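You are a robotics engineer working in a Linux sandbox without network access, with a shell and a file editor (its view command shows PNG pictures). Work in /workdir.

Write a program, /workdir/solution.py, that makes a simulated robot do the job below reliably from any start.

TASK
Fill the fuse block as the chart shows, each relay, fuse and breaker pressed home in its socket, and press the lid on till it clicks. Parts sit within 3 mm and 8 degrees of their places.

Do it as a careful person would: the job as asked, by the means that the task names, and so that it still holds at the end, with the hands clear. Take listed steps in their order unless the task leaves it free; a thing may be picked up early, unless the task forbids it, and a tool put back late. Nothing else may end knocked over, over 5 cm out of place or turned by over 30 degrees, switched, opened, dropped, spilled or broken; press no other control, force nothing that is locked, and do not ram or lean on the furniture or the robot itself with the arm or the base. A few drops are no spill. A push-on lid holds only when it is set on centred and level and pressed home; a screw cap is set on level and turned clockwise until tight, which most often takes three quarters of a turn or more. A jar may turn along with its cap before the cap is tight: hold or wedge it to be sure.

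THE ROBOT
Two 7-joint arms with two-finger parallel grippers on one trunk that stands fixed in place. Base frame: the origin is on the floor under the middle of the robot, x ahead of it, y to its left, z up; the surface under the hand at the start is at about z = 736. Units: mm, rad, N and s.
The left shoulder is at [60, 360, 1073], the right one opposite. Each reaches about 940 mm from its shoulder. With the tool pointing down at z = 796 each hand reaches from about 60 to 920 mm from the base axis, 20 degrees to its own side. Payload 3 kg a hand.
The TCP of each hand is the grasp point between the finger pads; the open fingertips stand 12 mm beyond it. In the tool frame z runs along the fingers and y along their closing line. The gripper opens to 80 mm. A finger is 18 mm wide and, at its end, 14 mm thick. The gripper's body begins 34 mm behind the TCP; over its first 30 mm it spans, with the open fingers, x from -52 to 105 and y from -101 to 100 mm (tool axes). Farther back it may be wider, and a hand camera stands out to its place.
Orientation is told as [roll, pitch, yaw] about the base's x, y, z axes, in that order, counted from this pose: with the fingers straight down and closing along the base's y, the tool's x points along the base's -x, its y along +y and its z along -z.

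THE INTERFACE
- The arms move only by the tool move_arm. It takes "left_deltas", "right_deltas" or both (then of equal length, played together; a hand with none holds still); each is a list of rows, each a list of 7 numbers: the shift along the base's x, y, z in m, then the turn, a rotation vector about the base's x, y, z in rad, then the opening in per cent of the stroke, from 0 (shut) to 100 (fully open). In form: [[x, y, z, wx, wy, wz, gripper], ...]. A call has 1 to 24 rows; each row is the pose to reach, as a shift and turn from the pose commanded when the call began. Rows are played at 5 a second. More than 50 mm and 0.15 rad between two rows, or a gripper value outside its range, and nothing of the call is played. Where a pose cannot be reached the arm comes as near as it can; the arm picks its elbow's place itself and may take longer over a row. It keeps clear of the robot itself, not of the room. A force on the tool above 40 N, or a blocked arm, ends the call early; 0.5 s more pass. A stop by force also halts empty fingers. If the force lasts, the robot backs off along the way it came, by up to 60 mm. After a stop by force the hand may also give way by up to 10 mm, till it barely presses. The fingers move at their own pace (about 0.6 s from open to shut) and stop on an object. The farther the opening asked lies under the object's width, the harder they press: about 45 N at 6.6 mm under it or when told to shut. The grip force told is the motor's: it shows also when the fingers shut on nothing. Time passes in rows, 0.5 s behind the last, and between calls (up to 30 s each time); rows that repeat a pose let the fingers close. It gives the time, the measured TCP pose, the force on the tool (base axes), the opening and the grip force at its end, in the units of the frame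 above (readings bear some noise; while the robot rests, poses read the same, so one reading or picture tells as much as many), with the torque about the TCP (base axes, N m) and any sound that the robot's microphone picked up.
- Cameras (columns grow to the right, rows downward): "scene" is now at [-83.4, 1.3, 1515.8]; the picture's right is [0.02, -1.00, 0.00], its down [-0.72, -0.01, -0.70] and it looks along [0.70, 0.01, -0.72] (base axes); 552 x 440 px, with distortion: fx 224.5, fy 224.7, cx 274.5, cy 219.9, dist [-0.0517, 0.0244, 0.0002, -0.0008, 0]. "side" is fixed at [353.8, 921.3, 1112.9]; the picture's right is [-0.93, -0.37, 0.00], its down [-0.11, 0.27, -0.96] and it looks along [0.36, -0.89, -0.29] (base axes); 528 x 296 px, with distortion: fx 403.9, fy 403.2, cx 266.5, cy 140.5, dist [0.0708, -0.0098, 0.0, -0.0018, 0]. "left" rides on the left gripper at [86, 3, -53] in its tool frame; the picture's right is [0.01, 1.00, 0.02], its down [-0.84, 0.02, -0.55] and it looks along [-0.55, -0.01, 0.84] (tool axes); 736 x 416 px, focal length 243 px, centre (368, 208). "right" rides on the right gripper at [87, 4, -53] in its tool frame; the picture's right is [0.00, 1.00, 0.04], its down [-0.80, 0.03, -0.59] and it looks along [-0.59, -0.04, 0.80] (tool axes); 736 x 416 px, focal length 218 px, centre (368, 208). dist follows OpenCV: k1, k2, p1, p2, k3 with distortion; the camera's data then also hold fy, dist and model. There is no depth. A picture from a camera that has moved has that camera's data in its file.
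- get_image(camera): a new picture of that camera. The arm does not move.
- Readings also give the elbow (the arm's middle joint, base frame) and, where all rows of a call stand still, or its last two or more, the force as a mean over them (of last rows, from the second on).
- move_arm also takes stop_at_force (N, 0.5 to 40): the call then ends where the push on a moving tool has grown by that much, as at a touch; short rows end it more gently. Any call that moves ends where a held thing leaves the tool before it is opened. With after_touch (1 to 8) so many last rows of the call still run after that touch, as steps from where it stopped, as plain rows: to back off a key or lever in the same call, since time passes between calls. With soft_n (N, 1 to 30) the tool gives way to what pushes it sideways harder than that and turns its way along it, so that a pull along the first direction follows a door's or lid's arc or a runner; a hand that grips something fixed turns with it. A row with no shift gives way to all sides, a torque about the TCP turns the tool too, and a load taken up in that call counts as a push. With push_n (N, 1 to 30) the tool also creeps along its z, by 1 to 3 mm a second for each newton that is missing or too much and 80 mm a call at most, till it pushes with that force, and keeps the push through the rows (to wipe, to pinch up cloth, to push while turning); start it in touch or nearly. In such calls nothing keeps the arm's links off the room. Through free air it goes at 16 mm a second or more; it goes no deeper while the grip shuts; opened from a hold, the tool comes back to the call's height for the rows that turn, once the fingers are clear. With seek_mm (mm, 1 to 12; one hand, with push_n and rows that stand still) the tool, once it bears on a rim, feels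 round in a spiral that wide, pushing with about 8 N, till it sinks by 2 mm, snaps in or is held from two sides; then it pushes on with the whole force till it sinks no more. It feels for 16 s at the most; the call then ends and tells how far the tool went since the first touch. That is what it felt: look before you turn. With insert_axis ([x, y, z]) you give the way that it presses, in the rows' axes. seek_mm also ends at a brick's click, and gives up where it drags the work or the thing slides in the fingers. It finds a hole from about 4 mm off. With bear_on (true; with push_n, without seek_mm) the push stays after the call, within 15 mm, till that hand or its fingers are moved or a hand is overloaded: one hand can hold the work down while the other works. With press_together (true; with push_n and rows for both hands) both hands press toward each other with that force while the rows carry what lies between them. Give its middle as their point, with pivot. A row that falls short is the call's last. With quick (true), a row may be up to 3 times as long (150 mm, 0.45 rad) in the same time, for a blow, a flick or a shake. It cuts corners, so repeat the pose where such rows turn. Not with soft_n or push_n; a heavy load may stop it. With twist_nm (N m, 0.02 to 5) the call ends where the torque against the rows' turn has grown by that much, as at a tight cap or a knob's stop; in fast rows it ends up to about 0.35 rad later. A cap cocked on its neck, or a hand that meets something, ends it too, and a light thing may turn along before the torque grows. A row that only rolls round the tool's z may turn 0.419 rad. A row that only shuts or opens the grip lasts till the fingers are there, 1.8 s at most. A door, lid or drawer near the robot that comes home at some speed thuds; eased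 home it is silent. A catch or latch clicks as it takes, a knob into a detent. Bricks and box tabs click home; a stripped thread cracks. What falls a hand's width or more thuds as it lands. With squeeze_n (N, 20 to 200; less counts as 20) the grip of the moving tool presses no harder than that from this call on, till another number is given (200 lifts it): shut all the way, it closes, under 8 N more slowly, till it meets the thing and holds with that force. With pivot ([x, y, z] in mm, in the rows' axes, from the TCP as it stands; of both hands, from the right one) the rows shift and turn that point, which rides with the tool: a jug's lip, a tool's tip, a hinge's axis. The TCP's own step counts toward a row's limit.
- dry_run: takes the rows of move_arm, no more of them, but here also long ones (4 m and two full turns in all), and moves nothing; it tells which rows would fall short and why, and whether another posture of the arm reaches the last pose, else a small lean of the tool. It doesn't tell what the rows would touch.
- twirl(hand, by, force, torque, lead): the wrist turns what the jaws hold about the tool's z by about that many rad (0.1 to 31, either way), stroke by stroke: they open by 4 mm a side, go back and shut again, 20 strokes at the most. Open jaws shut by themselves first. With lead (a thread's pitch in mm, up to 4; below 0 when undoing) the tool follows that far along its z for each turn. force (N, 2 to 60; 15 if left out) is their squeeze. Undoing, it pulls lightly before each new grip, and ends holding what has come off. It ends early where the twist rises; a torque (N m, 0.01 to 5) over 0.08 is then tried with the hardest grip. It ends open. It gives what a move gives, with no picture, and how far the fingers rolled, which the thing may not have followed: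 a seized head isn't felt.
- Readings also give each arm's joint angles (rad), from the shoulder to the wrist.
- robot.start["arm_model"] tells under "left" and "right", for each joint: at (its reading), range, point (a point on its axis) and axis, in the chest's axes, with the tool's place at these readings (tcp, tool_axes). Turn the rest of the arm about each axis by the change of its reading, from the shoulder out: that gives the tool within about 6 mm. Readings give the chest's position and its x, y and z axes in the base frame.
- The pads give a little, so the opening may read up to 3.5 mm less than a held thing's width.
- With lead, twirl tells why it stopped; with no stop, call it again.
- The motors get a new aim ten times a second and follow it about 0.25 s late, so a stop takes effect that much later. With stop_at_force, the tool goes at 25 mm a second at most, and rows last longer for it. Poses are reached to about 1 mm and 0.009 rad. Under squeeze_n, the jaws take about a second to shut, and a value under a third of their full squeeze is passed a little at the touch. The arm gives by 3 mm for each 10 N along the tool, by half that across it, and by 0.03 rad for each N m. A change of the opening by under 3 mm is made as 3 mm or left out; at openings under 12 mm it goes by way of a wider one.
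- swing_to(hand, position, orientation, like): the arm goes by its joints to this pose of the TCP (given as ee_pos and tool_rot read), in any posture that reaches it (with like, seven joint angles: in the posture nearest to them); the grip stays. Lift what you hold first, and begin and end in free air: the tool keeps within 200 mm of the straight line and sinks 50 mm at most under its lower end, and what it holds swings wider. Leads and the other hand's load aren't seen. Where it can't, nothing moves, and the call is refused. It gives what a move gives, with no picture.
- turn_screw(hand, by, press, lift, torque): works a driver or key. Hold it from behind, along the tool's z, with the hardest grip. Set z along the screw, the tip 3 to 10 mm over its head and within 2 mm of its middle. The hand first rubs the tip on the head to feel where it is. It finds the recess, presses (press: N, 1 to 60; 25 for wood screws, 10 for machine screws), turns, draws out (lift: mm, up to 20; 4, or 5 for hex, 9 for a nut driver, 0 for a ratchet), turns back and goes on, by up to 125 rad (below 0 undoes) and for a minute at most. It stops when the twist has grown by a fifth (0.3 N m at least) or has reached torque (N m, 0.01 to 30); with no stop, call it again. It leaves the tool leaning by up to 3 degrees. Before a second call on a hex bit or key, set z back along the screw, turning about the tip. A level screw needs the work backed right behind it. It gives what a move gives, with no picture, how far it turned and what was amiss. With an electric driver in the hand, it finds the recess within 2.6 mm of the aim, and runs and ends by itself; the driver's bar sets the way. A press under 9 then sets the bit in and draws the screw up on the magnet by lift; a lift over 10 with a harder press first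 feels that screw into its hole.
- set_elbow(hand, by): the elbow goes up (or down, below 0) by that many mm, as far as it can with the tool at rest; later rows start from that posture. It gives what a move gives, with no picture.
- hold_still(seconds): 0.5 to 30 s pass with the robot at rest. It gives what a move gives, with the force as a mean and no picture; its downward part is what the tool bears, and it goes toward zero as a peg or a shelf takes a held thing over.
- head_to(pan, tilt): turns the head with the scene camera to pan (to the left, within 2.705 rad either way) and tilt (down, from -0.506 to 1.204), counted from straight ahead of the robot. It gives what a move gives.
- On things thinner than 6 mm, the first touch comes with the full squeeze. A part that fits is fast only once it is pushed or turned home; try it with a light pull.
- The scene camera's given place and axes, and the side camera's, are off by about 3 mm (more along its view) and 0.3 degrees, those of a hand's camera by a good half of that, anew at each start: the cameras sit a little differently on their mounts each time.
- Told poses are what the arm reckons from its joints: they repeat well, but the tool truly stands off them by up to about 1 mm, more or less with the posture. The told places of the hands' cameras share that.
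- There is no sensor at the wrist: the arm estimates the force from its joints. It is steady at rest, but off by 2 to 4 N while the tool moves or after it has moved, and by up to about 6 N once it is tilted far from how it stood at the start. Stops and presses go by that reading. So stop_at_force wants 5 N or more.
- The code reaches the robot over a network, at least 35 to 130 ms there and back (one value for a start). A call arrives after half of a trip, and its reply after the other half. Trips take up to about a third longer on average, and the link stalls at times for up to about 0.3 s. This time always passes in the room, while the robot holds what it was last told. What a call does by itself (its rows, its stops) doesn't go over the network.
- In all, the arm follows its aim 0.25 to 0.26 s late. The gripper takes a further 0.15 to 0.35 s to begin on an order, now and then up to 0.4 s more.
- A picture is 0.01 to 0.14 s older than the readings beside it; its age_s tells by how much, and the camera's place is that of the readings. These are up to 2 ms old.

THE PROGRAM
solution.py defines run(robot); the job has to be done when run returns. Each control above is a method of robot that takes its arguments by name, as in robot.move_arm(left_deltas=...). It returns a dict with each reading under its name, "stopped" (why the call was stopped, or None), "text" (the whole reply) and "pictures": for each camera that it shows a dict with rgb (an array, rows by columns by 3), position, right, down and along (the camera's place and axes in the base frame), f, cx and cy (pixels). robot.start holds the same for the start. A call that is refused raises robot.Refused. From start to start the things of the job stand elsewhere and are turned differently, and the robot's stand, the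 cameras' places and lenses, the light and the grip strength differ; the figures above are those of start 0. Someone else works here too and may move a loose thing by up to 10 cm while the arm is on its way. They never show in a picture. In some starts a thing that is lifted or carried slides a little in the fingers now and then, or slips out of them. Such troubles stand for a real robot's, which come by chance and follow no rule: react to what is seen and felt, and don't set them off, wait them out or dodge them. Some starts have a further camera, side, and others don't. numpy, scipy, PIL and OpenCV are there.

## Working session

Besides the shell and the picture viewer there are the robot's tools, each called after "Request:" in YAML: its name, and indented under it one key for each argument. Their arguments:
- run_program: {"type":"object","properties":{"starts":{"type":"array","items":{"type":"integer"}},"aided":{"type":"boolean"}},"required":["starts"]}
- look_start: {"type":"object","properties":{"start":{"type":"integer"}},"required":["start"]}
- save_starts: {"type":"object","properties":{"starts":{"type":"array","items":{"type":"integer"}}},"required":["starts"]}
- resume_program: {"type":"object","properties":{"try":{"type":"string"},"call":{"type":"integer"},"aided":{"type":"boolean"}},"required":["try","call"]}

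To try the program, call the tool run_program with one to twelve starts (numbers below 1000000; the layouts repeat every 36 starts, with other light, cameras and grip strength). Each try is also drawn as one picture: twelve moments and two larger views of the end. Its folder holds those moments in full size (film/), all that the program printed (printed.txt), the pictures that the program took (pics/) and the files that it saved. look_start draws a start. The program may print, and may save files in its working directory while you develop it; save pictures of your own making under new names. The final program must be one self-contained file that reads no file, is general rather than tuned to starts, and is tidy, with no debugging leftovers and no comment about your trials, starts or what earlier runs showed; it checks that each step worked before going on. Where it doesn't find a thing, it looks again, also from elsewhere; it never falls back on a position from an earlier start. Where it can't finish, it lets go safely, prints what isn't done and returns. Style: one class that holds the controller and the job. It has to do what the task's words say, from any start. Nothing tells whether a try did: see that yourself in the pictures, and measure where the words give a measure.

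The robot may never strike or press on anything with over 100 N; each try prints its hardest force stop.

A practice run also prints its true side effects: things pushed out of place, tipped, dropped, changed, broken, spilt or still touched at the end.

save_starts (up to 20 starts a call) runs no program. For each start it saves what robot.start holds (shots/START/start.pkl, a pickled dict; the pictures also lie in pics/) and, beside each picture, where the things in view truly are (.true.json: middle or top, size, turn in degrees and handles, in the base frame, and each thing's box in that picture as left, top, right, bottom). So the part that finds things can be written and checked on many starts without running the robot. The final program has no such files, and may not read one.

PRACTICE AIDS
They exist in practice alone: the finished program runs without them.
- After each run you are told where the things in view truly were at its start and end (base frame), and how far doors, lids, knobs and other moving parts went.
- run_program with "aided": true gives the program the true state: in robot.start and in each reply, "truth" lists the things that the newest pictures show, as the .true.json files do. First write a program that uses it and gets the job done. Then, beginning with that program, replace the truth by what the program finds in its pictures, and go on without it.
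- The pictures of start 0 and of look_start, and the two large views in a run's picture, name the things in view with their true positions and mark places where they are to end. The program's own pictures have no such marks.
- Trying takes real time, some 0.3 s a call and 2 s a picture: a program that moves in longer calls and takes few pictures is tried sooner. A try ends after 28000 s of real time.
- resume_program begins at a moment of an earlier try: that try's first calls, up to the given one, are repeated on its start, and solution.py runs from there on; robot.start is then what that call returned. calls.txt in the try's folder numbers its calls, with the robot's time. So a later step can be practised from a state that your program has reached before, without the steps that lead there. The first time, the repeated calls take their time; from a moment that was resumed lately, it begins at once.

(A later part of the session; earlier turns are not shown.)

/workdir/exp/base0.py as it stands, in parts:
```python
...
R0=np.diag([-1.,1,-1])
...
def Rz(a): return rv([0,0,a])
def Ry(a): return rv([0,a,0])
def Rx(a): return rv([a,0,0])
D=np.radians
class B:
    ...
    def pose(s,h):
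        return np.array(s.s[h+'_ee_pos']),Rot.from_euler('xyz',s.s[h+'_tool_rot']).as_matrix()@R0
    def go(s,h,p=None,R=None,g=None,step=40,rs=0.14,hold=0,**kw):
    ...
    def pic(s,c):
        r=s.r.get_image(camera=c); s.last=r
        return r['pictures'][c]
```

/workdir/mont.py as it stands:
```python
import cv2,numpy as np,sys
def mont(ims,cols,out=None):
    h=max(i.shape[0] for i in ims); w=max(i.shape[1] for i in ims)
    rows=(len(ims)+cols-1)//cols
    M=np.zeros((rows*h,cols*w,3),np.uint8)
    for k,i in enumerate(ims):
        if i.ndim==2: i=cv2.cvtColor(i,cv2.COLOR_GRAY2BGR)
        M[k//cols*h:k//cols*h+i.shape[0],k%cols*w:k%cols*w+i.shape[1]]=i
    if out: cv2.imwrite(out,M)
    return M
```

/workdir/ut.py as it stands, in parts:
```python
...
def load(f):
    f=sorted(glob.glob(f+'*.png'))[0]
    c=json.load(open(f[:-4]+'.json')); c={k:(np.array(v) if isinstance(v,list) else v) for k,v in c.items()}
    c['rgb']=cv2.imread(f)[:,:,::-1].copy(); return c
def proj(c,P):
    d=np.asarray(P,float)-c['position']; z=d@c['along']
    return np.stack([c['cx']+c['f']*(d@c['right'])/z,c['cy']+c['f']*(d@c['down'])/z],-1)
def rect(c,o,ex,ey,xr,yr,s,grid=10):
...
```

View /workdir/v/a.png

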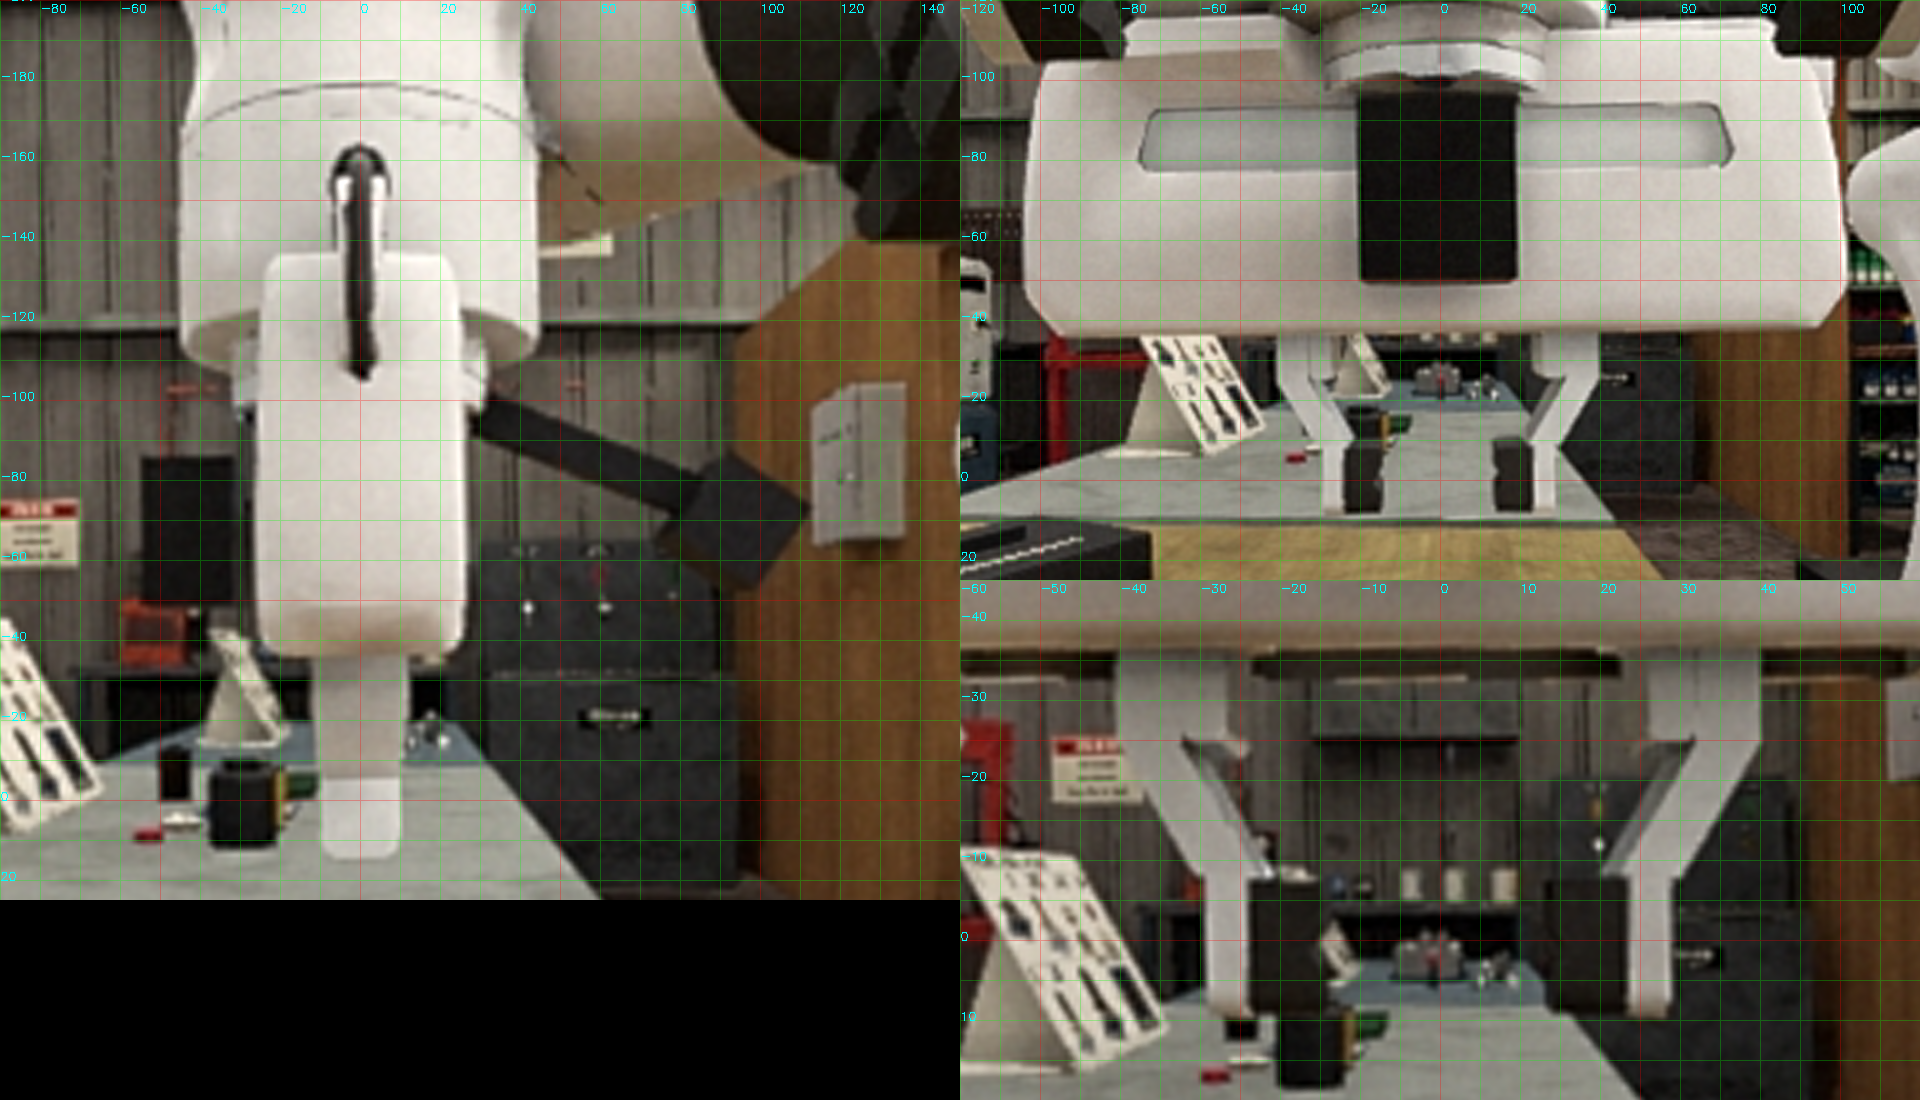

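```bash
cd /workdir; python3 -c "
from ut import *
cs=[load('runs/003*/pics/'+n) for n in ('002','004','006')]
for z in np.arange(764,780,1.):
    ims=[cv2.cvtColor(rect(c,[680,0,z],[0,-1,0],[-1,0,0],(-50,50),(-10,55),4,0),cv2.COLOR_BGR2GRAY).astype(np.float32) for c in cs]
    ims=[cv2.GaussianBlur(i,(0,0),2)-cv2.GaussianBlur(i,(0,0),8) for i in ims]
    print(z,np.corrcoef([i.ravel() for i in ims])[[0,0,1],[1,2,2]])
mont([rect(c,[680,0,772],[0,-1,0],[-1,0,0],(-120,120),(-90,80),4) for c in cs],2,'v/a.png')
"
```

```text
764.0 [-0.02  0.02 -0.11]
765.0 [-0.01  0.02 -0.1 ]
766.0 [-0.01  0.02 -0.08]
767.0 [-0.01  0.02 -0.07]
768.0 [-0.    0.05 -0.08]
769.0 [-0.01  0.08 -0.08]
770.0 [-0.01  0.1  -0.07]
771.0 [-0.02  0.12 -0.04]
772.0 [-0.05  0.12 -0.03]
773.0 [-0.08  0.09 -0.03]
774.0 [-0.11  0.04 -0.03]
775.0 [-0.15  0.   -0.04]
776.0 [-0.17 -0.05 -0.05]
777.0 [-0.18 -0.12 -0.09]
778.0 [-0.17 -0.16 -0.13]
779.0 [-0.13 -0.15 -0.15]
```

View /workdir/v/a.png

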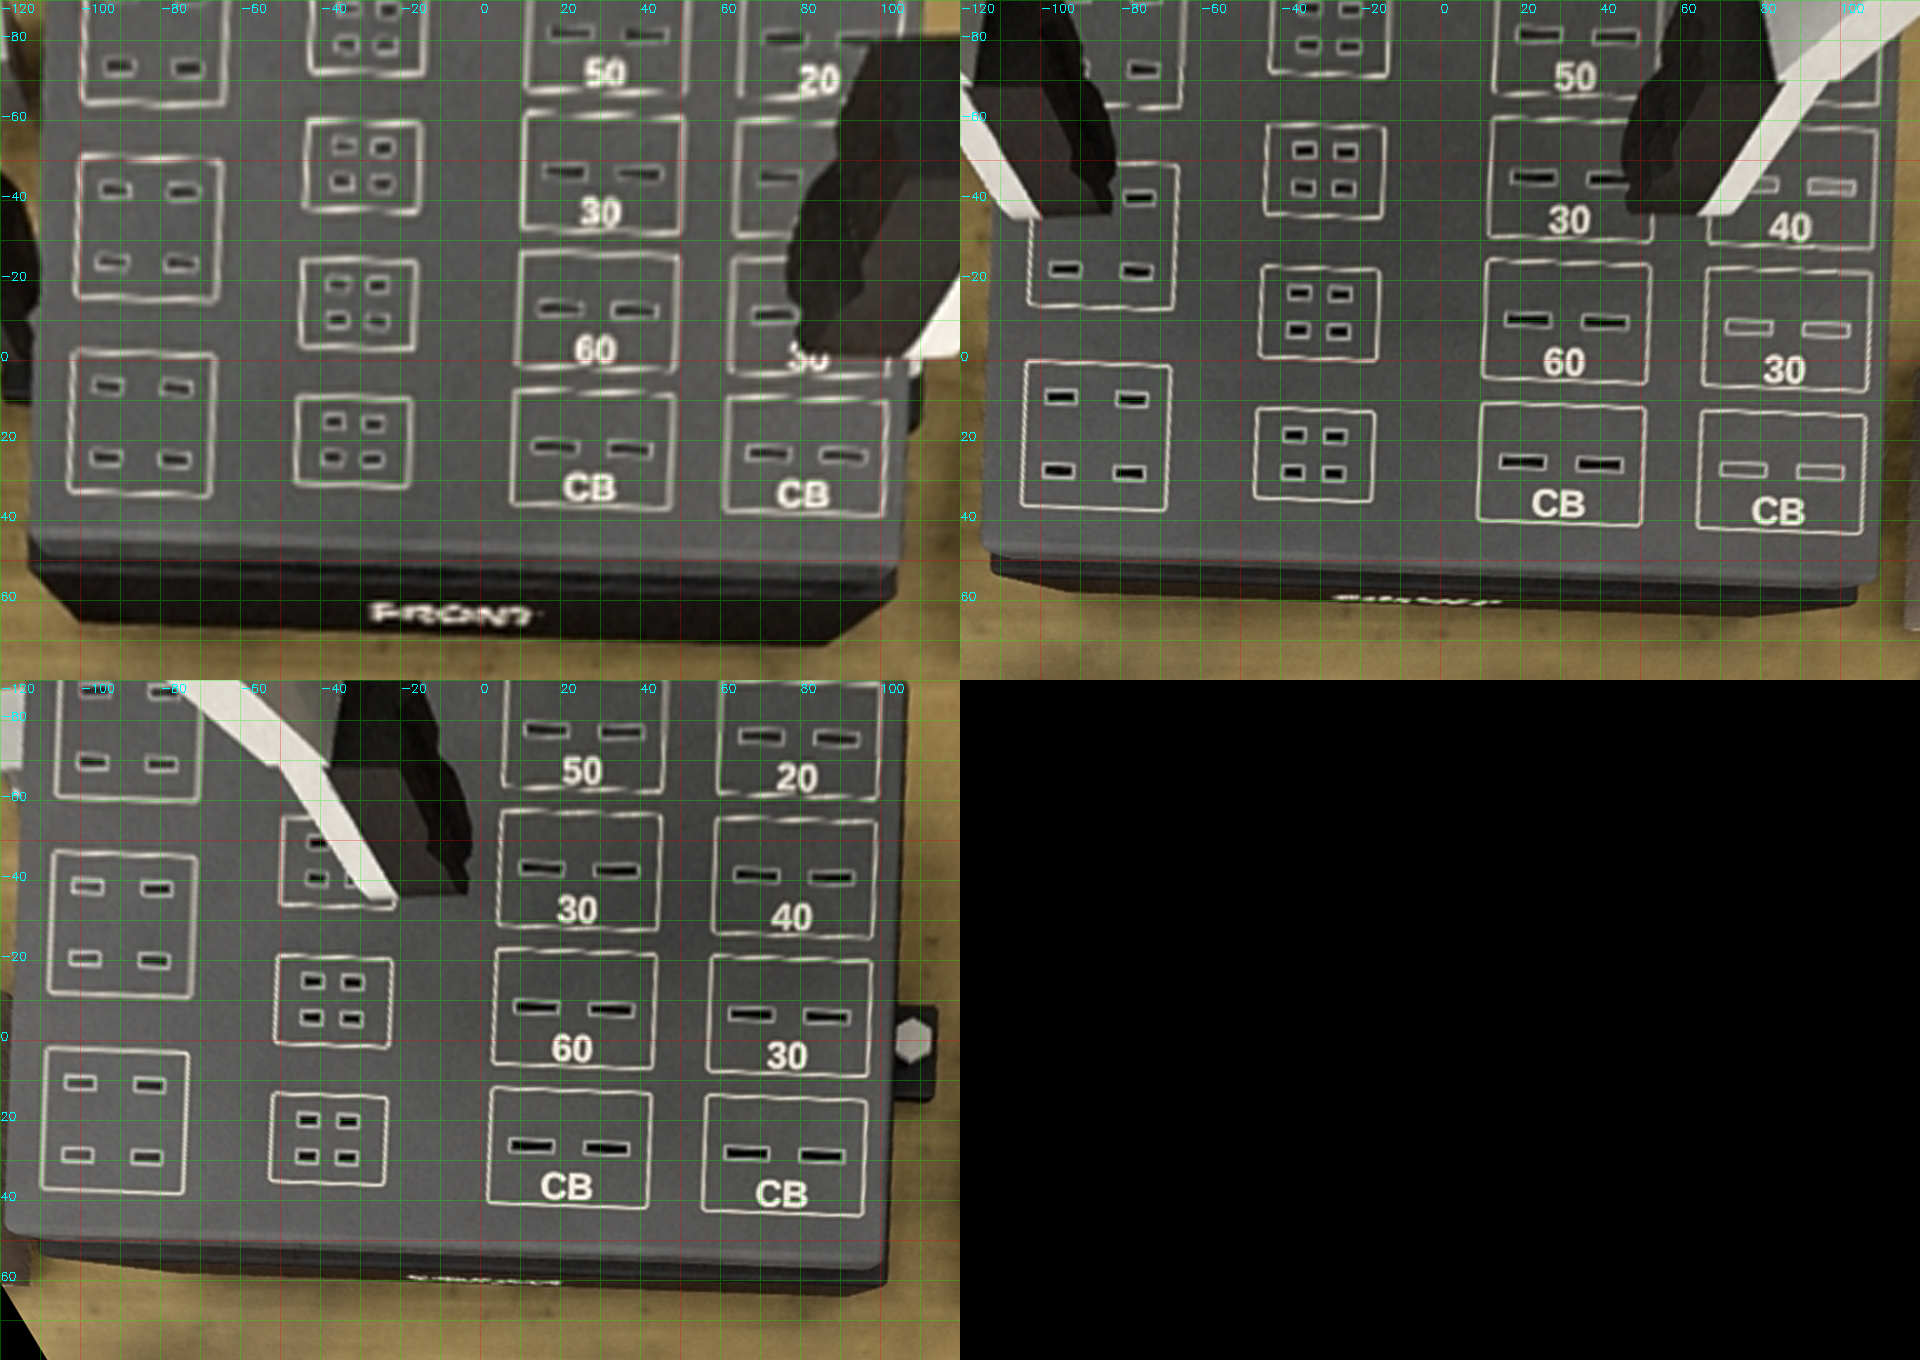

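```bash
cd /workdir; cat exp/base0.py - > solution.py <<'E'
def run(robot):
    b=B(robot)
    log=[]
    def shot(h):
        p0=b.pose(h)[0]
        b.s=robot.hold_still(seconds=0.5); p=b.pic(h); log.append((h,b.s,p)); print('settle',b.pose(h)[0]-p0)
    for h,sg in(('left',1),('right',-1)):
        for p,yaw,pit in(([720,0,930],0,20),([740,30,860],0,20),([740,-40,860],0,10),([700,0,850],0,0),([720,-sg*50,870],-sg*45,10),([690,-sg*50,870],-sg*90,10),([640,-sg*30,870],-sg*135,0),([640,0,860],-sg*180,10),([690,-sg*50,900],-sg*90,0),([720,sg*40,870],sg*45,10)):
            b.go(h,p,Rz(D(yaw))@Ry(D(pit))@R0,g=80); shot(h)
        for p in ([700,0,800],[600,sg*200,760],[660,sg*220,780]):
            b.go(h,[p[0],p[1],830],R0,g=0);b.go(h,p,R0)
            b.go(h,[p[0],p[1],p[2]-24],R0,step=1,stop_at_force=5)
            print(h,b.s[h+'_ee_pos'],b.s[h+'_wrist_force'],b.s[h+'_opening'],b.s[h+'_grip_force'])
            b.s=robot.hold_still(seconds=1);print(h,b.s[h+'_ee_pos'],b.s[h+'_wrist_force'])
            b.go(h,[p[0],p[1],830],R0)
        b.go(h,[500,sg*300,950],R0,g=80)
    pickle.dump(log,open('cal0.pkl','wb'))
E
```

```text
(no output)
```

Request:
run_program:
  starts: [0]
  aided: true

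```text
start 0: the program ran to its end; ended at 119 s after 92 calls; force stops 0; side effects: none; picture: runs/005_start0/film.png
truly, at the start (base frame, mm): large relay middle [849.0, 274.0, 751.0], turned 176.0 degrees; large relay middle [568.0, 115.0, 751.0], turned -56.0 degrees; large relay middle [770.0, 231.0, 751.0], turned 131.0 degrees; small relay middle [699.0, 441.0, 744.0], turned 116.0 degrees; small relay middle [739.0, 359.0, 744.0], turned -18.0 degrees; small relay middle [466.0, 185.0, 744.0], turned 85.0 degrees; small relay middle [782.0, 147.0, 744.0], turned 6.0 degrees; red fuse middle [865.0, -140.0, 740.0], turned -23.0 degrees; green fuse middle [867.0, -44.0, 740.0], turned -108.0 degrees; blue fuse middle [711.0, -232.0, 740.0], turned 82.0 degrees; circuit breaker middle [737.0, -300.0, 742.0], turned 92.0 degrees; yellow fuse middle [737.0, -347.0, 740.0], turned 24.0 degrees; orange fuse middle [819.0, -212.0, 740.0], turned 112.0 degrees; green fuse middle [503.0, -218.0, 740.0], turned 0.0 degrees; circuit breaker middle [556.0, -29.0, 742.0], turned -178.0 degrees; fuse block lid middle [866.0, -378.0, 766.0], turned 63.0 degrees
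truly, at the end (base frame, mm): large relay middle [849.0, 274.0, 751.0], turned 176.0 degrees; large relay middle [568.0, 115.0, 751.0], turned -56.0 degrees; large relay middle [770.0, 231.0, 751.0], turned 131.0 degrees; small relay middle [699.0, 441.0, 744.0], turned 116.0 degrees; small relay middle [739.0, 359.0, 744.0], turned -18.0 degrees; small relay middle [466.0, 185.0, 744.0], turned 85.0 degrees; small relay middle [782.0, 147.0, 744.0], turned 6.0 degrees; red fuse middle [865.0, -140.0, 740.0], turned -23.0 degrees; green fuse middle [867.0, -44.0, 740.0], turned -108.0 degrees; blue fuse middle [711.0, -232.0, 740.0], turned 82.0 degrees; circuit breaker middle [737.0, -300.0, 742.0], turned 92.0 degrees; yellow fuse middle [737.0, -347.0, 740.0], turned 24.0 degrees; orange fuse middle [819.0, -212.0, 740.0], turned 112.0 degrees; green fuse middle [503.0, -218.0, 740.0], turned 0.0 degrees; circuit breaker middle [556.0, -29.0, 742.0], turned -178.0 degrees; fuse block lid middle [866.0, -378.0, 766.0], turned 63.0 degrees
settle [-0.1 -0.1  0.5]
settle [0. 0. 0.]
settle [-0.1  0.  -0.2]
settle [ 0.1  0.1 -0.3]
settle [-0.1 -0.1  0.2]
settle [ 0.2  0.1 -0.3]
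settle [ 0.   0.7 -0.1]
settle [ 0.2  0.1 -0.1]
settle [0.1 0.1 0.4]
settle [-0.2  0.8 -0.2]
STOP stopped in row 12 (left hand): the force on the tool changed by as much as was asked; the commanded pose now lies on the row's line, as far along as the tool got
left [700.1, -0.1, 793.3] [0.6, -1.1, 0.1] 0.0 33.8
left [700.1, -0.1, 793.3] [0.6, -1.0, -0.1]
STOP stopped in row 15 (left hand): the force on the tool changed by as much as was asked; the commanded pose now lies on the row's line, as far along as the tool got
left [599.4, 200.0, 749.3] [1.0, -1.4, 0.6] 0.0 33.9
left [599.5, 200.0, 749.3] [0.8, -1.5, 0.7]
STOP stopped in row 15 (left hand): the force on the tool changed by as much as was asked; the commanded pose now lies on the row's line, as far along as the tool got
left [659.5, 220.1, 768.3] [-1.8, 0.1, 0.3] 0.0 34.2
left [659.6, 220.2, 768.3] [-1.8, 0.1, 0.4]
settle [ 0.  -0.3  0.4]
settle [ 0.  -0.1  0.1]
settle [-0.2 -0.5  0. ]
settle [ 0.2 -0.2 -0.1]
settle [ 0.2 -0.1  0.5]
settle [ 0.4  0.  -0.5]
settle [-0.1  0.4 -0.6]
settle [ 0.  -0.1 -0.2]
settle [ 0.2 -0.1  0.2]
settle [ 0.1 -0.4 -0.4]
STOP stopped in row 12 (right hand): the force on the tool changed by as much as was asked; the commanded pose now lies on the row's line, as far along as the tool got
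right [700.1, -0.5, 792.5] [-0.5, -0.3, -1.0] 0.0 34.8
right [700.2, -0.5, 792.5] [-0.5, -0.2, -1.0]
STOP stopped in row 16 (right hand): the force on the tool changed by as much as was asked; the commanded pose now lies on the row's line, as far along as the tool got
right [599.9, -200.3, 748.5] [-0.3, 0.1, 0.8] 0.0 34.9
right [599.9, -200.3, 748.5] [-0.3, 0.1, 0.9]
STOP stopped in row 16 (right hand): the force on the tool changed by as much as was asked; the commanded pose now lies on the row's line, as far along as the tool got
right [659.9, -220.1, 767.4] [-0.3, 0.3, -0.1] 0.0 34.7
right [659.8, -220.2, 767.3] [0.1, 0.4, -0.4]
```

```bash
cd /workdir; cat > cal1.py <<'E'
from ut import *
import pickle
L=pickle.load(open('runs/005_start0/cal0.pkl','rb'))
S=5
yaw=np.radians(-1.6)
ex=np.array([np.sin(yaw),-np.cos(yaw),0]);ey=np.array([-np.cos(yaw),-np.sin(yaw),0])
o=np.array([697,5,780.])
ims=[cv2.cvtColor(rect(p,o,ex,ey,(-115,115),(-85,85),S,0),cv2.COLOR_BGR2GRAY).astype(np.float32) for h,s,p in L]
def hp(i,s): return cv2.GaussianBlur(np.clip(i-cv2.medianBlur(i.astype(np.uint8),31),0,80),(0,0),s)
ref=ims[1]
mask=np.zeros(ref.shape,np.uint8);mask[100:-100,85:-85]=1
out=[]
for i in ims:
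    H=np.eye(3,dtype=np.float32)
    try:
        for s in (8,3,1.5): cc,H=cv2.findTransformECC(hp(ref,s)*mask,hp(i,s),H,cv2.MOTION_HOMOGRAPHY,(3,30,1e-5),mask,1)
    except Exception as e: print('fail');continue
    c=H@[575,425,1];print(round(cc,2),(c[:2]/c[2]-[575,425])/S)
    if cc>.6: out.append(cv2.warpPerspective(i,H,ref.shape[::-1],flags=cv2.WARP_INVERSE_MAP|cv2.INTER_CUBIC))
m=np.median(out,0); np.save('blk.npy',m)
cv2.imwrite('v/a.png',cv2.resize(m,None,fx=1.3,fy=1.3))
E
python3 cal1.py
```

```text
0.91 [0.2  0.43]
1.0 [-0.  0.]
0.91 [0.11 0.41]
0.91 [-0.38 -0.9 ]
0.89 [1.39 0.47]
0.82 [2.48 2.45]
0.79 [2.19 3.94]
0.9 [0.42 4.86]
0.76 [2.6  2.49]
0.89 [-1.74  1.13]
0.88 [-1.61  2.47]
0.86 [-1.79  2.35]
0.9 [-1.61  2.49]
0.89 [-1.4   2.36]
0.88 [-1.32  2.94]
0.84 [-0.69  3.15]
0.81 [-0.31  3.05]
0.9 [0.02 2.49]
0.78 [-0.82  3.36]
0.88 [-1.29  1.88][ WARN:0@20.474] global loadsave.cpp:1063 imwrite_ Unsupported depth image for selected encoder is fallbacked to CV_8U.
```

View /workdir/v/a.png

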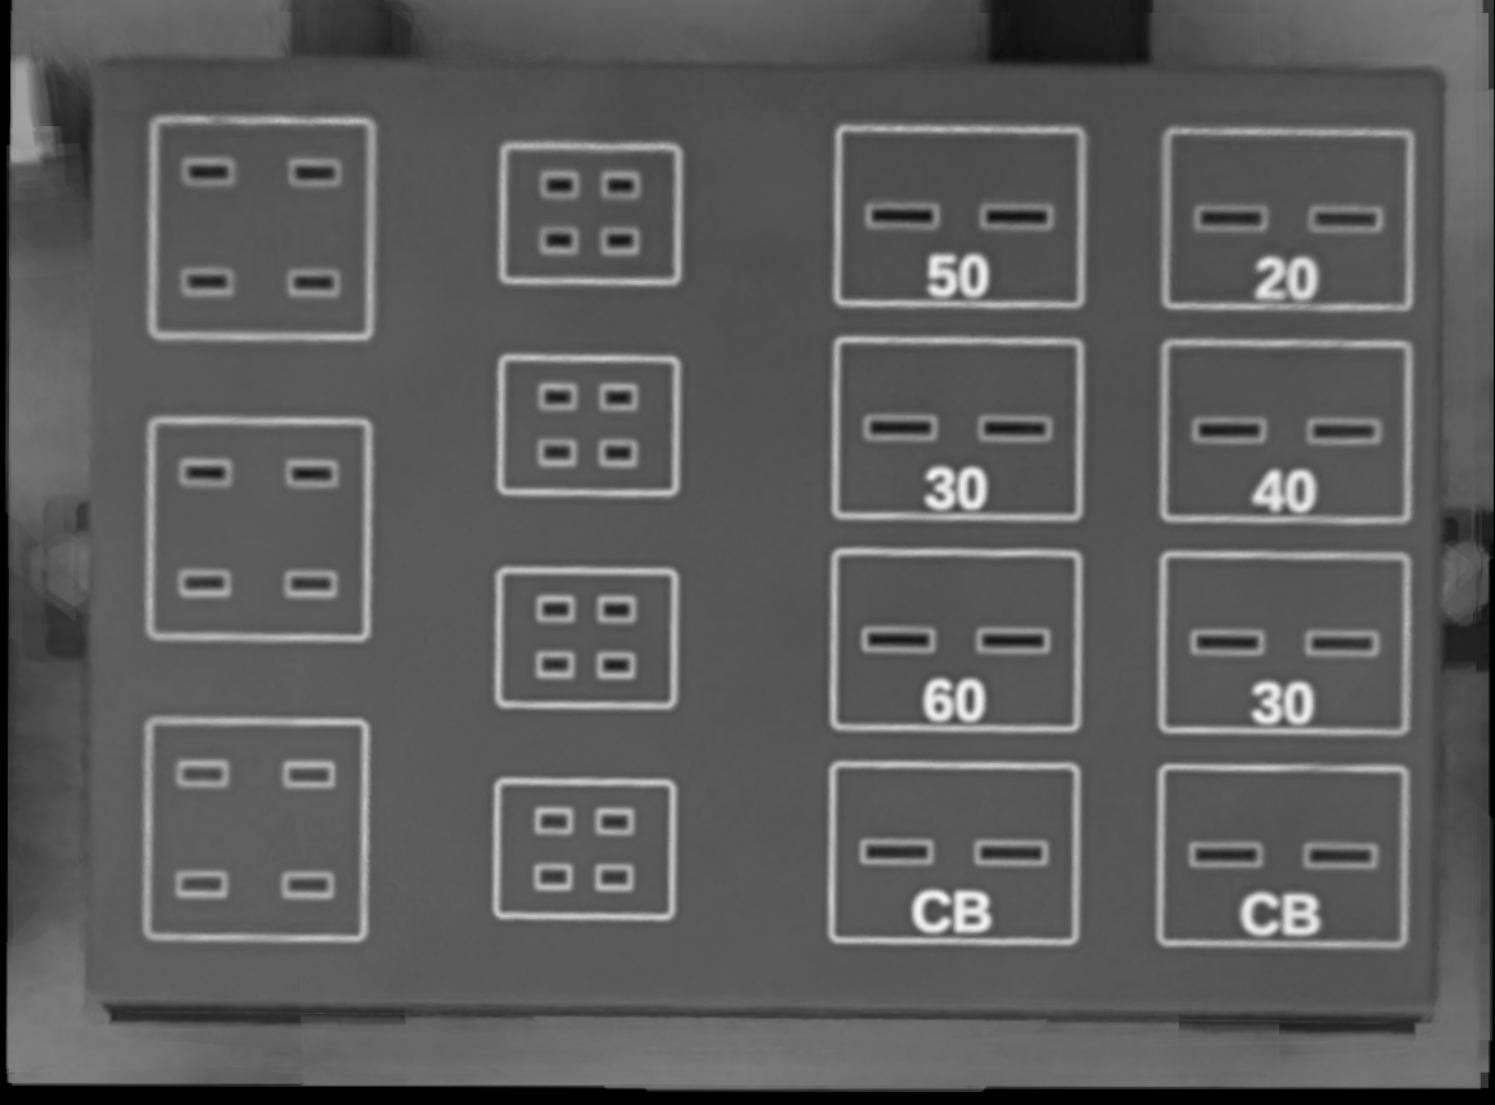

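```bash
cd /workdir; cat > cal2.py <<'E'
from ut import *
import pickle
from scipy.optimize import least_squares
from scipy.spatial.transform import Rotation as Rot
rv=lambda v:Rot.from_rotvec(v).as_matrix()
L=pickle.load(open('runs/005_start0/cal0.pkl','rb'))
SO=[('L',x,74) for x in(44,0,-44)]+[(k,x,y) for k,y in(('S',26),('F',-28),('F',-76)) for x in(46.5,15.5,-15.5,-46.5)]
PR={'L':((16,16),(8,7.75),(1.6,3.5)),'S':((10,13),(4.05,4.45),(1.6,2.35)),'F':((13,17.9),(0,8.35),(1.45,4.9))}
S=3
def templ(k):
    (a,b),(sx,sy),(hx,hy)=PR[k]
    g=np.arange(-20*S,20*S+1)/S; X,Y=np.abs(np.meshgrid(g,g,indexing='ij'))
    d=np.minimum(abs(np.maximum(X-a,Y-b)),abs(np.maximum(abs(X-sx)-hx,abs(Y-sy)-hy))+.5)
    t=np.exp(-d**2/2/.6**2).astype(np.float32); m=int((20-a-2)*S); n=int((20-b-2)*S)
    return t[m:t.shape[0]-m,n:t.shape[1]-n]
def cam(h,s,p,x):
    c=dict(p); Rt=Rot.from_euler('xyz',s[h+'_tool_rot']).as_matrix()@np.diag([-1,1,-1]); e=x[5:11] if h=='left' else x[11:17]
    c['position']=p['position']+Rt@e[:3]+(x[17:20] if h=='right' else 0)
    Q=rv(Rt@e[3:]*1e-3)
    for k in('right','down','along'): c[k]=Q@p[k]
    c['f']=p['f']*(1+x[20+(h=='right')]*1e-3)
    return c
x=np.zeros(22);x[:5]=[700,2,780,-2.2,1.0535]
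def sock(x): return x[:3]+np.array([[a,b,0] for k,a,b in SO])@rv([0,0,np.radians(x[3])]).T*x[4]
for it in range(2):
  obs=[]
  for h,s,p in L:
    c=cam(h,s,p,x); R=rv([0,0,np.radians(x[3])])*x[4]; g=cv2.cvtColor(p['rgb'],cv2.COLOR_RGB2GRAY).astype(np.float32); o=[]
    for j,((k,a,b),P) in enumerate(zip(SO,sock(x))):
        t=templ(k); m=5*S
        gx=(np.arange(t.shape[0]+2*m)-t.shape[0]//2-m)/S;gy=(np.arange(t.shape[1]+2*m)-t.shape[1]//2-m)/S
        uv=(proj(c,P+gx[:,None,None]*R[:,0]+gy[None,:,None]*R[:,1])-.5).astype(np.float32)
        im=cv2.remap(g,uv[...,0],uv[...,1],cv2.INTER_CUBIC)
        r=cv2.matchTemplate(im,t,cv2.TM_CCOEFF_NORMED); i0,j0=np.unravel_index(r[1:-1,1:-1].argmax(),r[1:-1,1:-1].shape);i0+=1;j0+=1
        if r[i0,j0]<.55: continue
        sub=lambda a,b,c:.5*(a-c)/(a-2*b+c)
        o.append((j,proj(c,P+(i0+sub(*r[i0-1:i0+2,j0])-m)/S*R[:,0]+(j0+sub(*r[i0,j0-1:j0+2])-m)/S*R[:,1])))
    obs.append(o)
  def res(x,split=False):
    P=sock(x); r=[(proj(cam(h,s,p,x),P[[j for j,_ in o]])-[u for _,u in o]).ravel() for (h,s,p),o in zip(L,obs)]
    return r if split else np.concatenate(r)
  x=least_squares(res,x,loss='soft_l1',f_scale=.3).x
  print(x[:4],x[4],x[5:11],x[11:17],x[17:],[len(o) for o in obs]); print(np.array([r.std() for r in res(x,True)]))
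E
python3 cal2.py
```

```text
[697.39   2.2  782.09  -2.09] 1.0464289371329485 [ 1.91 -0.79  0.23 -3.47  0.13 -0.35] [-0.2  -0.34 -0.4   2.21  1.6   1.79] [-0.15 -0.86  1.42 -1.79 -0.06] [15, 15, 15, 15, 14, 12, 10, 14, 12, 13, 13, 13, 15, 14, 13, 11, 10, 14, 11, 14]
[0.05 0.14 0.08 0.08 0.13 0.14 0.08 0.11 0.07 0.09 0.04 0.04 0.05 0.08 0.05 0.08 0.08 0.08 0.07 0.05]
[697.39   2.2  782.11  -2.09] 1.046438778952873 [ 1.9  -0.78  0.21 -3.41  0.19 -0.35] [-0.19 -0.33 -0.4   2.24  1.59  1.83] [-0.15 -0.86  1.46 -1.85 -0.03] [15, 15, 15, 15, 14, 12, 10, 14, 12, 13, 13, 14, 15, 15, 13, 11, 10, 14, 11, 14]
[0.05 0.14 0.08 0.08 0.12 0.14 0.08 0.1  0.07 0.09 0.04 0.04 0.05 0.08 0.05 0.08 0.08 0.08 0.07 0.05]
```

```bash
cd /workdir; cat > exp/e1.py <<'E'
K=1.05
DIM={'F':(29.2,8.5,21.6,12.7),'C':(30,11,26.5,12.7),'S':(22.5,15,25,10),'L':(28,28,25,11)}
Z=np.array([0,0,1.])
OFF={'left':np.zeros(3),'right':np.array([-.15,-.86,1.46])}
def rep(b,h,tag=''):
    s=b.s; print(tag,round(s['t'],1),h,s[h+'_ee_pos'],s[h+'_tool_rot'],s[h+'_wrist_force'],s[h+'_opening'],s[h+'_grip_force'],{k:v for k,v in s.items() if not k.startswith(('left_','right_','chest','head','truth','pictures','text','left j','right j','stopped')) and k!='t'})
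def fetch(b,G,kind,c,ang,al=10):
    I='left' if G=='right' else 'right'; sg=1 if G=='left' else -1
    w,t,hb,lp=np.array(DIM[kind])*K; al=D(al)
    u=np.array([np.cos(D(ang)),np.sin(D(ang)),0]); tz=737.3-OFF[G][2]
    o=np.array([*c,tz+t/2])+u*(hb-lp)/2
    zg=-Z*np.cos(al)-u*np.sin(al); xg=u*np.cos(al)-Z*np.sin(al); R=np.c_[xg,np.cross(zg,xg),zg]
    q=o-u*5; h=tz+1+12*np.cos(al)+9*np.sin(al); h=max(h,q[2]); p=q-zg*(h-q[2])/np.cos(al)
    b.go(G,p+Z*70,R,g=w+16); b.go(G,p+Z*25,R);b.pic(G); b.go(G,p,R,step=10); rep(b,G,'at'); b.go(G,g=0); rep(b,G,'shut');b.pic(G)
    p,R=b.pose(G)
    oL=R.T@(o-p); oL[1]=0
    b.go(G,p+Z*80); rep(b,G,'lift')
    RG=Rx(-sg*(D(45)+al))@Rz(-sg*D(90))@R0; RI=Rx(sg*D(45))@R0
    H=np.array([480,0,880.])
    b.go(G,H-RG@oL,RG); b.pic(G)
    p,R=b.pose(G); o=p+R@oL+OFF[G]-OFF[I]; zi=RI[:,2]
    zI=hb-2
    b.go(I,o-zi*(zI+90),RI,g=t+14)
    b.go(I,o-zi*(zI+30),RI);b.pic(I); b.go(I,o-zi*(zI+18),RI); b.pic(G)
    b.go(I,o-zi*zI,RI,step=5); rep(b,I,'I at');rep(b,G); b.pic(I);b.pic(G)
    b.go(I,g=0); rep(b,I,'I shut');rep(b,G)
    b.go(G,g=w+14); rep(b,I,'G open');b.pic(G)
    b.go(G,b.pose(G)[0]-RG[:,2]*30); b.pic(G);b.pic(I)
    b.go(G,b.pose(G)[0]-RG[:,2]*100); b.go(G,[450,sg*330,930],R0)
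    return I,zI,lp,t
def over(b,I,sx,sy,zI,lp,yaw,err=(0,0)):
    P=np.array([697.39,2.2,781.3])+Rz(D(-2.09))@[sx*1.0464+err[0],sy*1.0464+err[1],0]-OFF[I]
    R=Rz(D(yaw-2.09))@R0
    b.go(I,P+Z*(zI+lp+60),R); b.go(I,P+Z*(zI+lp+5),R); b.go(I,P+Z*(zI+lp+3),R); b.pic(I); print('home would be',P+Z*zI); rep(b,I,'over')
    return P+Z*zI,R
def leave(b,I,t):
    b.pic(I);b.go(I,g=t+7); b.go(I,b.pose(I)[0]+Z*50); b.pic(I); b.go(I,[450,330 if I=='left' else -330,930],R0)
    print([x for x in b.s['truth'] if x['centre'][2]>770])
E
cat exp/base0.py exp/e1.py - > solution.py <<'E'
def run(robot):
    b=B(robot)
    for G,kind,c,ang,sx,sy,yaw in (('right','F',(503,-218),90,15.5,-28,-90),('left','S',(466,185),175,15.5,26,90),('right','C',(556,-29),-88,-46.5,-76,-90),('left','L',(568,115),-56,0,74,0)):
        I,zI,lp,t=fetch(b,G,kind,c,ang)
        P,R=over(b,I,sx,sy,zI,lp,yaw)
        for k in range(14):
            b.go(I,b.pose(I)[0]-Z*2,step=1); rep(b,I,'  dz %.1f'%(b.pose(I)[0][2]-P[2]))
            if b.s[I+'_wrist_force'][2]>28: break
        leave(b,I,t)
E
```

```text
(no output)
```

Request:
run_program:
  starts: [0]
  aided: true

```text
start 0: the program ran to its end; ended at 192 s after 195 calls; force stops 0; side effects: none; picture: runs/006_start0/film.png
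truly, at the start (base frame, mm): large relay middle [849.0, 274.0, 751.0], turned 176.0 degrees; large relay middle [568.0, 115.0, 751.0], turned -56.0 degrees; large relay middle [770.0, 231.0, 751.0], turned 131.0 degrees; small relay middle [699.0, 441.0, 744.0], turned 116.0 degrees; small relay middle [739.0, 359.0, 744.0], turned -18.0 degrees; small relay middle [466.0, 185.0, 744.0], turned 85.0 degrees; small relay middle [782.0, 147.0, 744.0], turned 6.0 degrees; red fuse middle [865.0, -140.0, 740.0], turned -23.0 degrees; green fuse middle [867.0, -44.0, 740.0], turned -108.0 degrees; blue fuse middle [711.0, -232.0, 740.0], turned 82.0 degrees; circuit breaker middle [737.0, -300.0, 742.0], turned 92.0 degrees; yellow fuse middle [737.0, -347.0, 740.0], turned 24.0 degrees; orange fuse middle [819.0, -212.0, 740.0], turned 112.0 degrees; green fuse middle [503.0, -218.0, 740.0], turned 0.0 degrees; circuit breaker middle [556.0, -29.0, 742.0], turned -178.0 degrees; fuse block lid middle [866.0, -378.0, 766.0], turned 63.0 degrees
truly, at the end (base frame, mm): large relay middle [849.0, 274.0, 751.0], turned 176.0 degrees; large relay middle [568.0, 115.0, 751.0], turned -56.0 degrees; large relay middle [770.0, 231.0, 751.0], turned 131.0 degrees; small relay middle [699.0, 441.0, 744.0], turned 116.0 degrees; small relay middle [739.0, 359.0, 744.0], turned -18.0 degrees; small relay middle [715.0, 30.0, 788.0], turned 88.0 degrees; small relay middle [782.0, 147.0, 744.0], turned 6.0 degrees; red fuse middle [865.0, -140.0, 740.0], turned -23.0 degrees; green fuse middle [867.0, -44.0, 740.0], turned -108.0 degrees; blue fuse middle [711.0, -232.0, 740.0], turned 82.0 degrees; circuit breaker middle [737.0, -300.0, 742.0], turned 92.0 degrees;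 yellow fuse middle [737.0, -347.0, 740.0], turned 24.0 degrees; orange fuse middle [819.0, -212.0, 740.0], turned 112.0 degrees; green fuse middle [713.0, -26.0, 785.0], turned 88.0 degrees; circuit breaker middle [646.0, -75.0, 788.0], turned 88.0 degrees; fuse block lid middle [866.0, -378.0, 766.0], turned 63.0 degrees
{'right hand out of reach, approached as far as the arm can': 'row 1 (row 1: the arm would meet the other arm; short by 5.0 mm and 0.0 rad)'}
 160.0 left [568.2, 115.0, 810.2] [0.009, -0.177, 2.135] [0.9, -2.2, -1.5] 0.0 32.0 {'right hand out of reach, approached as far as the arm can': 'row 1 (row 1: the arm would meet the other arm; short by 5.0 mm and 0.0 rad)'}
I shut 161.9 right [527.9, -101.3, 868.8] [0.497, -0.002, 0.004] [-2.0, 1.9, -2.5] 0.0 34.5 {}
 161.9 left [568.2, 115.0, 810.2] [0.009, -0.177, 2.135] [0.9, -2.2, -1.5] 0.0 31.9 {}
G open 163.1 right [527.9, -101.3, 868.8] [0.497, -0.002, 0.004] [-2.0, 1.9, -2.4] 0.0 34.8 {}
home would be [700.3639486   80.44208916 804.09      ]
over 172.7 right [698.9, 81.5, 818.9] [0.004, 0.0, -0.03] [0.2, 0.0, 0.7] 0.0 34.3 {}
  dz 12.1 173.8 right [700.1, 80.6, 816.2] [0.002, 0.0, -0.031] [0.1, 0.7, 0.9] 0.0 35.1 {}
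  dz 10.0 174.8 right [700.0, 81.2, 814.1] [0.002, 0.0, -0.031] [0.2, 0.5, 0.4] 0.0 34.9 {}
  dz 8.4 175.7 right [700.1, 81.2, 812.5] [0.002, 0.0, -0.031] [0.1, 0.2, -0.3] 0.0 34.8 {}
  dz 6.1 176.7 right [699.7, 81.4, 810.2] [0.002, 0.0, -0.031] [0.7, 0.4, 0.6] 0.0 35.4 {}
  dz 4.0 177.6 right [699.7, 81.5, 808.1] [0.002, 0.0, -0.031] [0.1, -0.5, 0.4] 0.0 34.3 {}
  dz 2.0 178.5 right [699.8, 81.5, 806.1] [0.002, 0.0, -0.031] [0.6, 0.1, 0.4] 0.0 34.2 {}
  dz 0.6 179.5 right [699.5, 81.5, 804.7] [0.002, 0.0, -0.031] [0.4, 0.1, 0.3] 0.0 35.4 {}
  dz -1.7 180.4 right [699.7, 81.4, 802.4] [0.002, 0.0, -0.031] [-0.1, 0.0, 0.3] 0.0 34.5 {}
  dz -3.8 181.4 right [699.8, 81.4, 800.3] [0.002, 0.0, -0.031] [0.3, 0.8, -0.1] 0.0 35.1 {}
  dz -6.1 182.3 right [699.6, 81.5, 798.0] [0.002, 0.0, -0.031] [0.0, 0.6, 0.5] 0.0 35.1 {}
  dz -8.4 183.2 right [699.4, 81.5, 795.7] [0.002, 0.0, -0.031] [0.2, 0.3, 0.3] 0.0 35.0 {}
  dz -9.2 184.2 right [699.6, 81.7, 794.9] [0.002, 0.0, -0.031] [0.5, 0.3, 1.0] 0.0 35.2 {}
  dz -11.4 185.1 right [699.4, 81.7, 792.7] [0.002, 0.0, -0.031] [0.0, -0.6, 1.4] 0.0 35.2 {}
  dz -11.5 186.3 right [699.5, 81.9, 792.6] [0.002, 0.0, -0.031] [-1.4, -1.8, 5.2] 0.0 34.4 {}
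[{'name': 'small relay', 'centre': [715.0, 30.0, 788.0], 'size': [24.0, 16.0, 37.0], 'yaw': 88.0, 'tilt': 1, 'foot_top_z': [770.0, 807.0]}, {'name': 'green fuse', 'centre': [713.0, -26.0, 785.0], 'size': [31.0, 9.0, 36.0], 'yaw': 88.0, 'tilt': 0, 'foot_top_z': [767.0, 803.0]}, {'name': 'circuit breaker', 'centre': [646.0, -75.0, 788.0], 'size': [31.0, 12.0, 41.0], 'yaw': 88.0, 'tilt': 0, 'foot_top_z': [768.0, 809.0]}]
```

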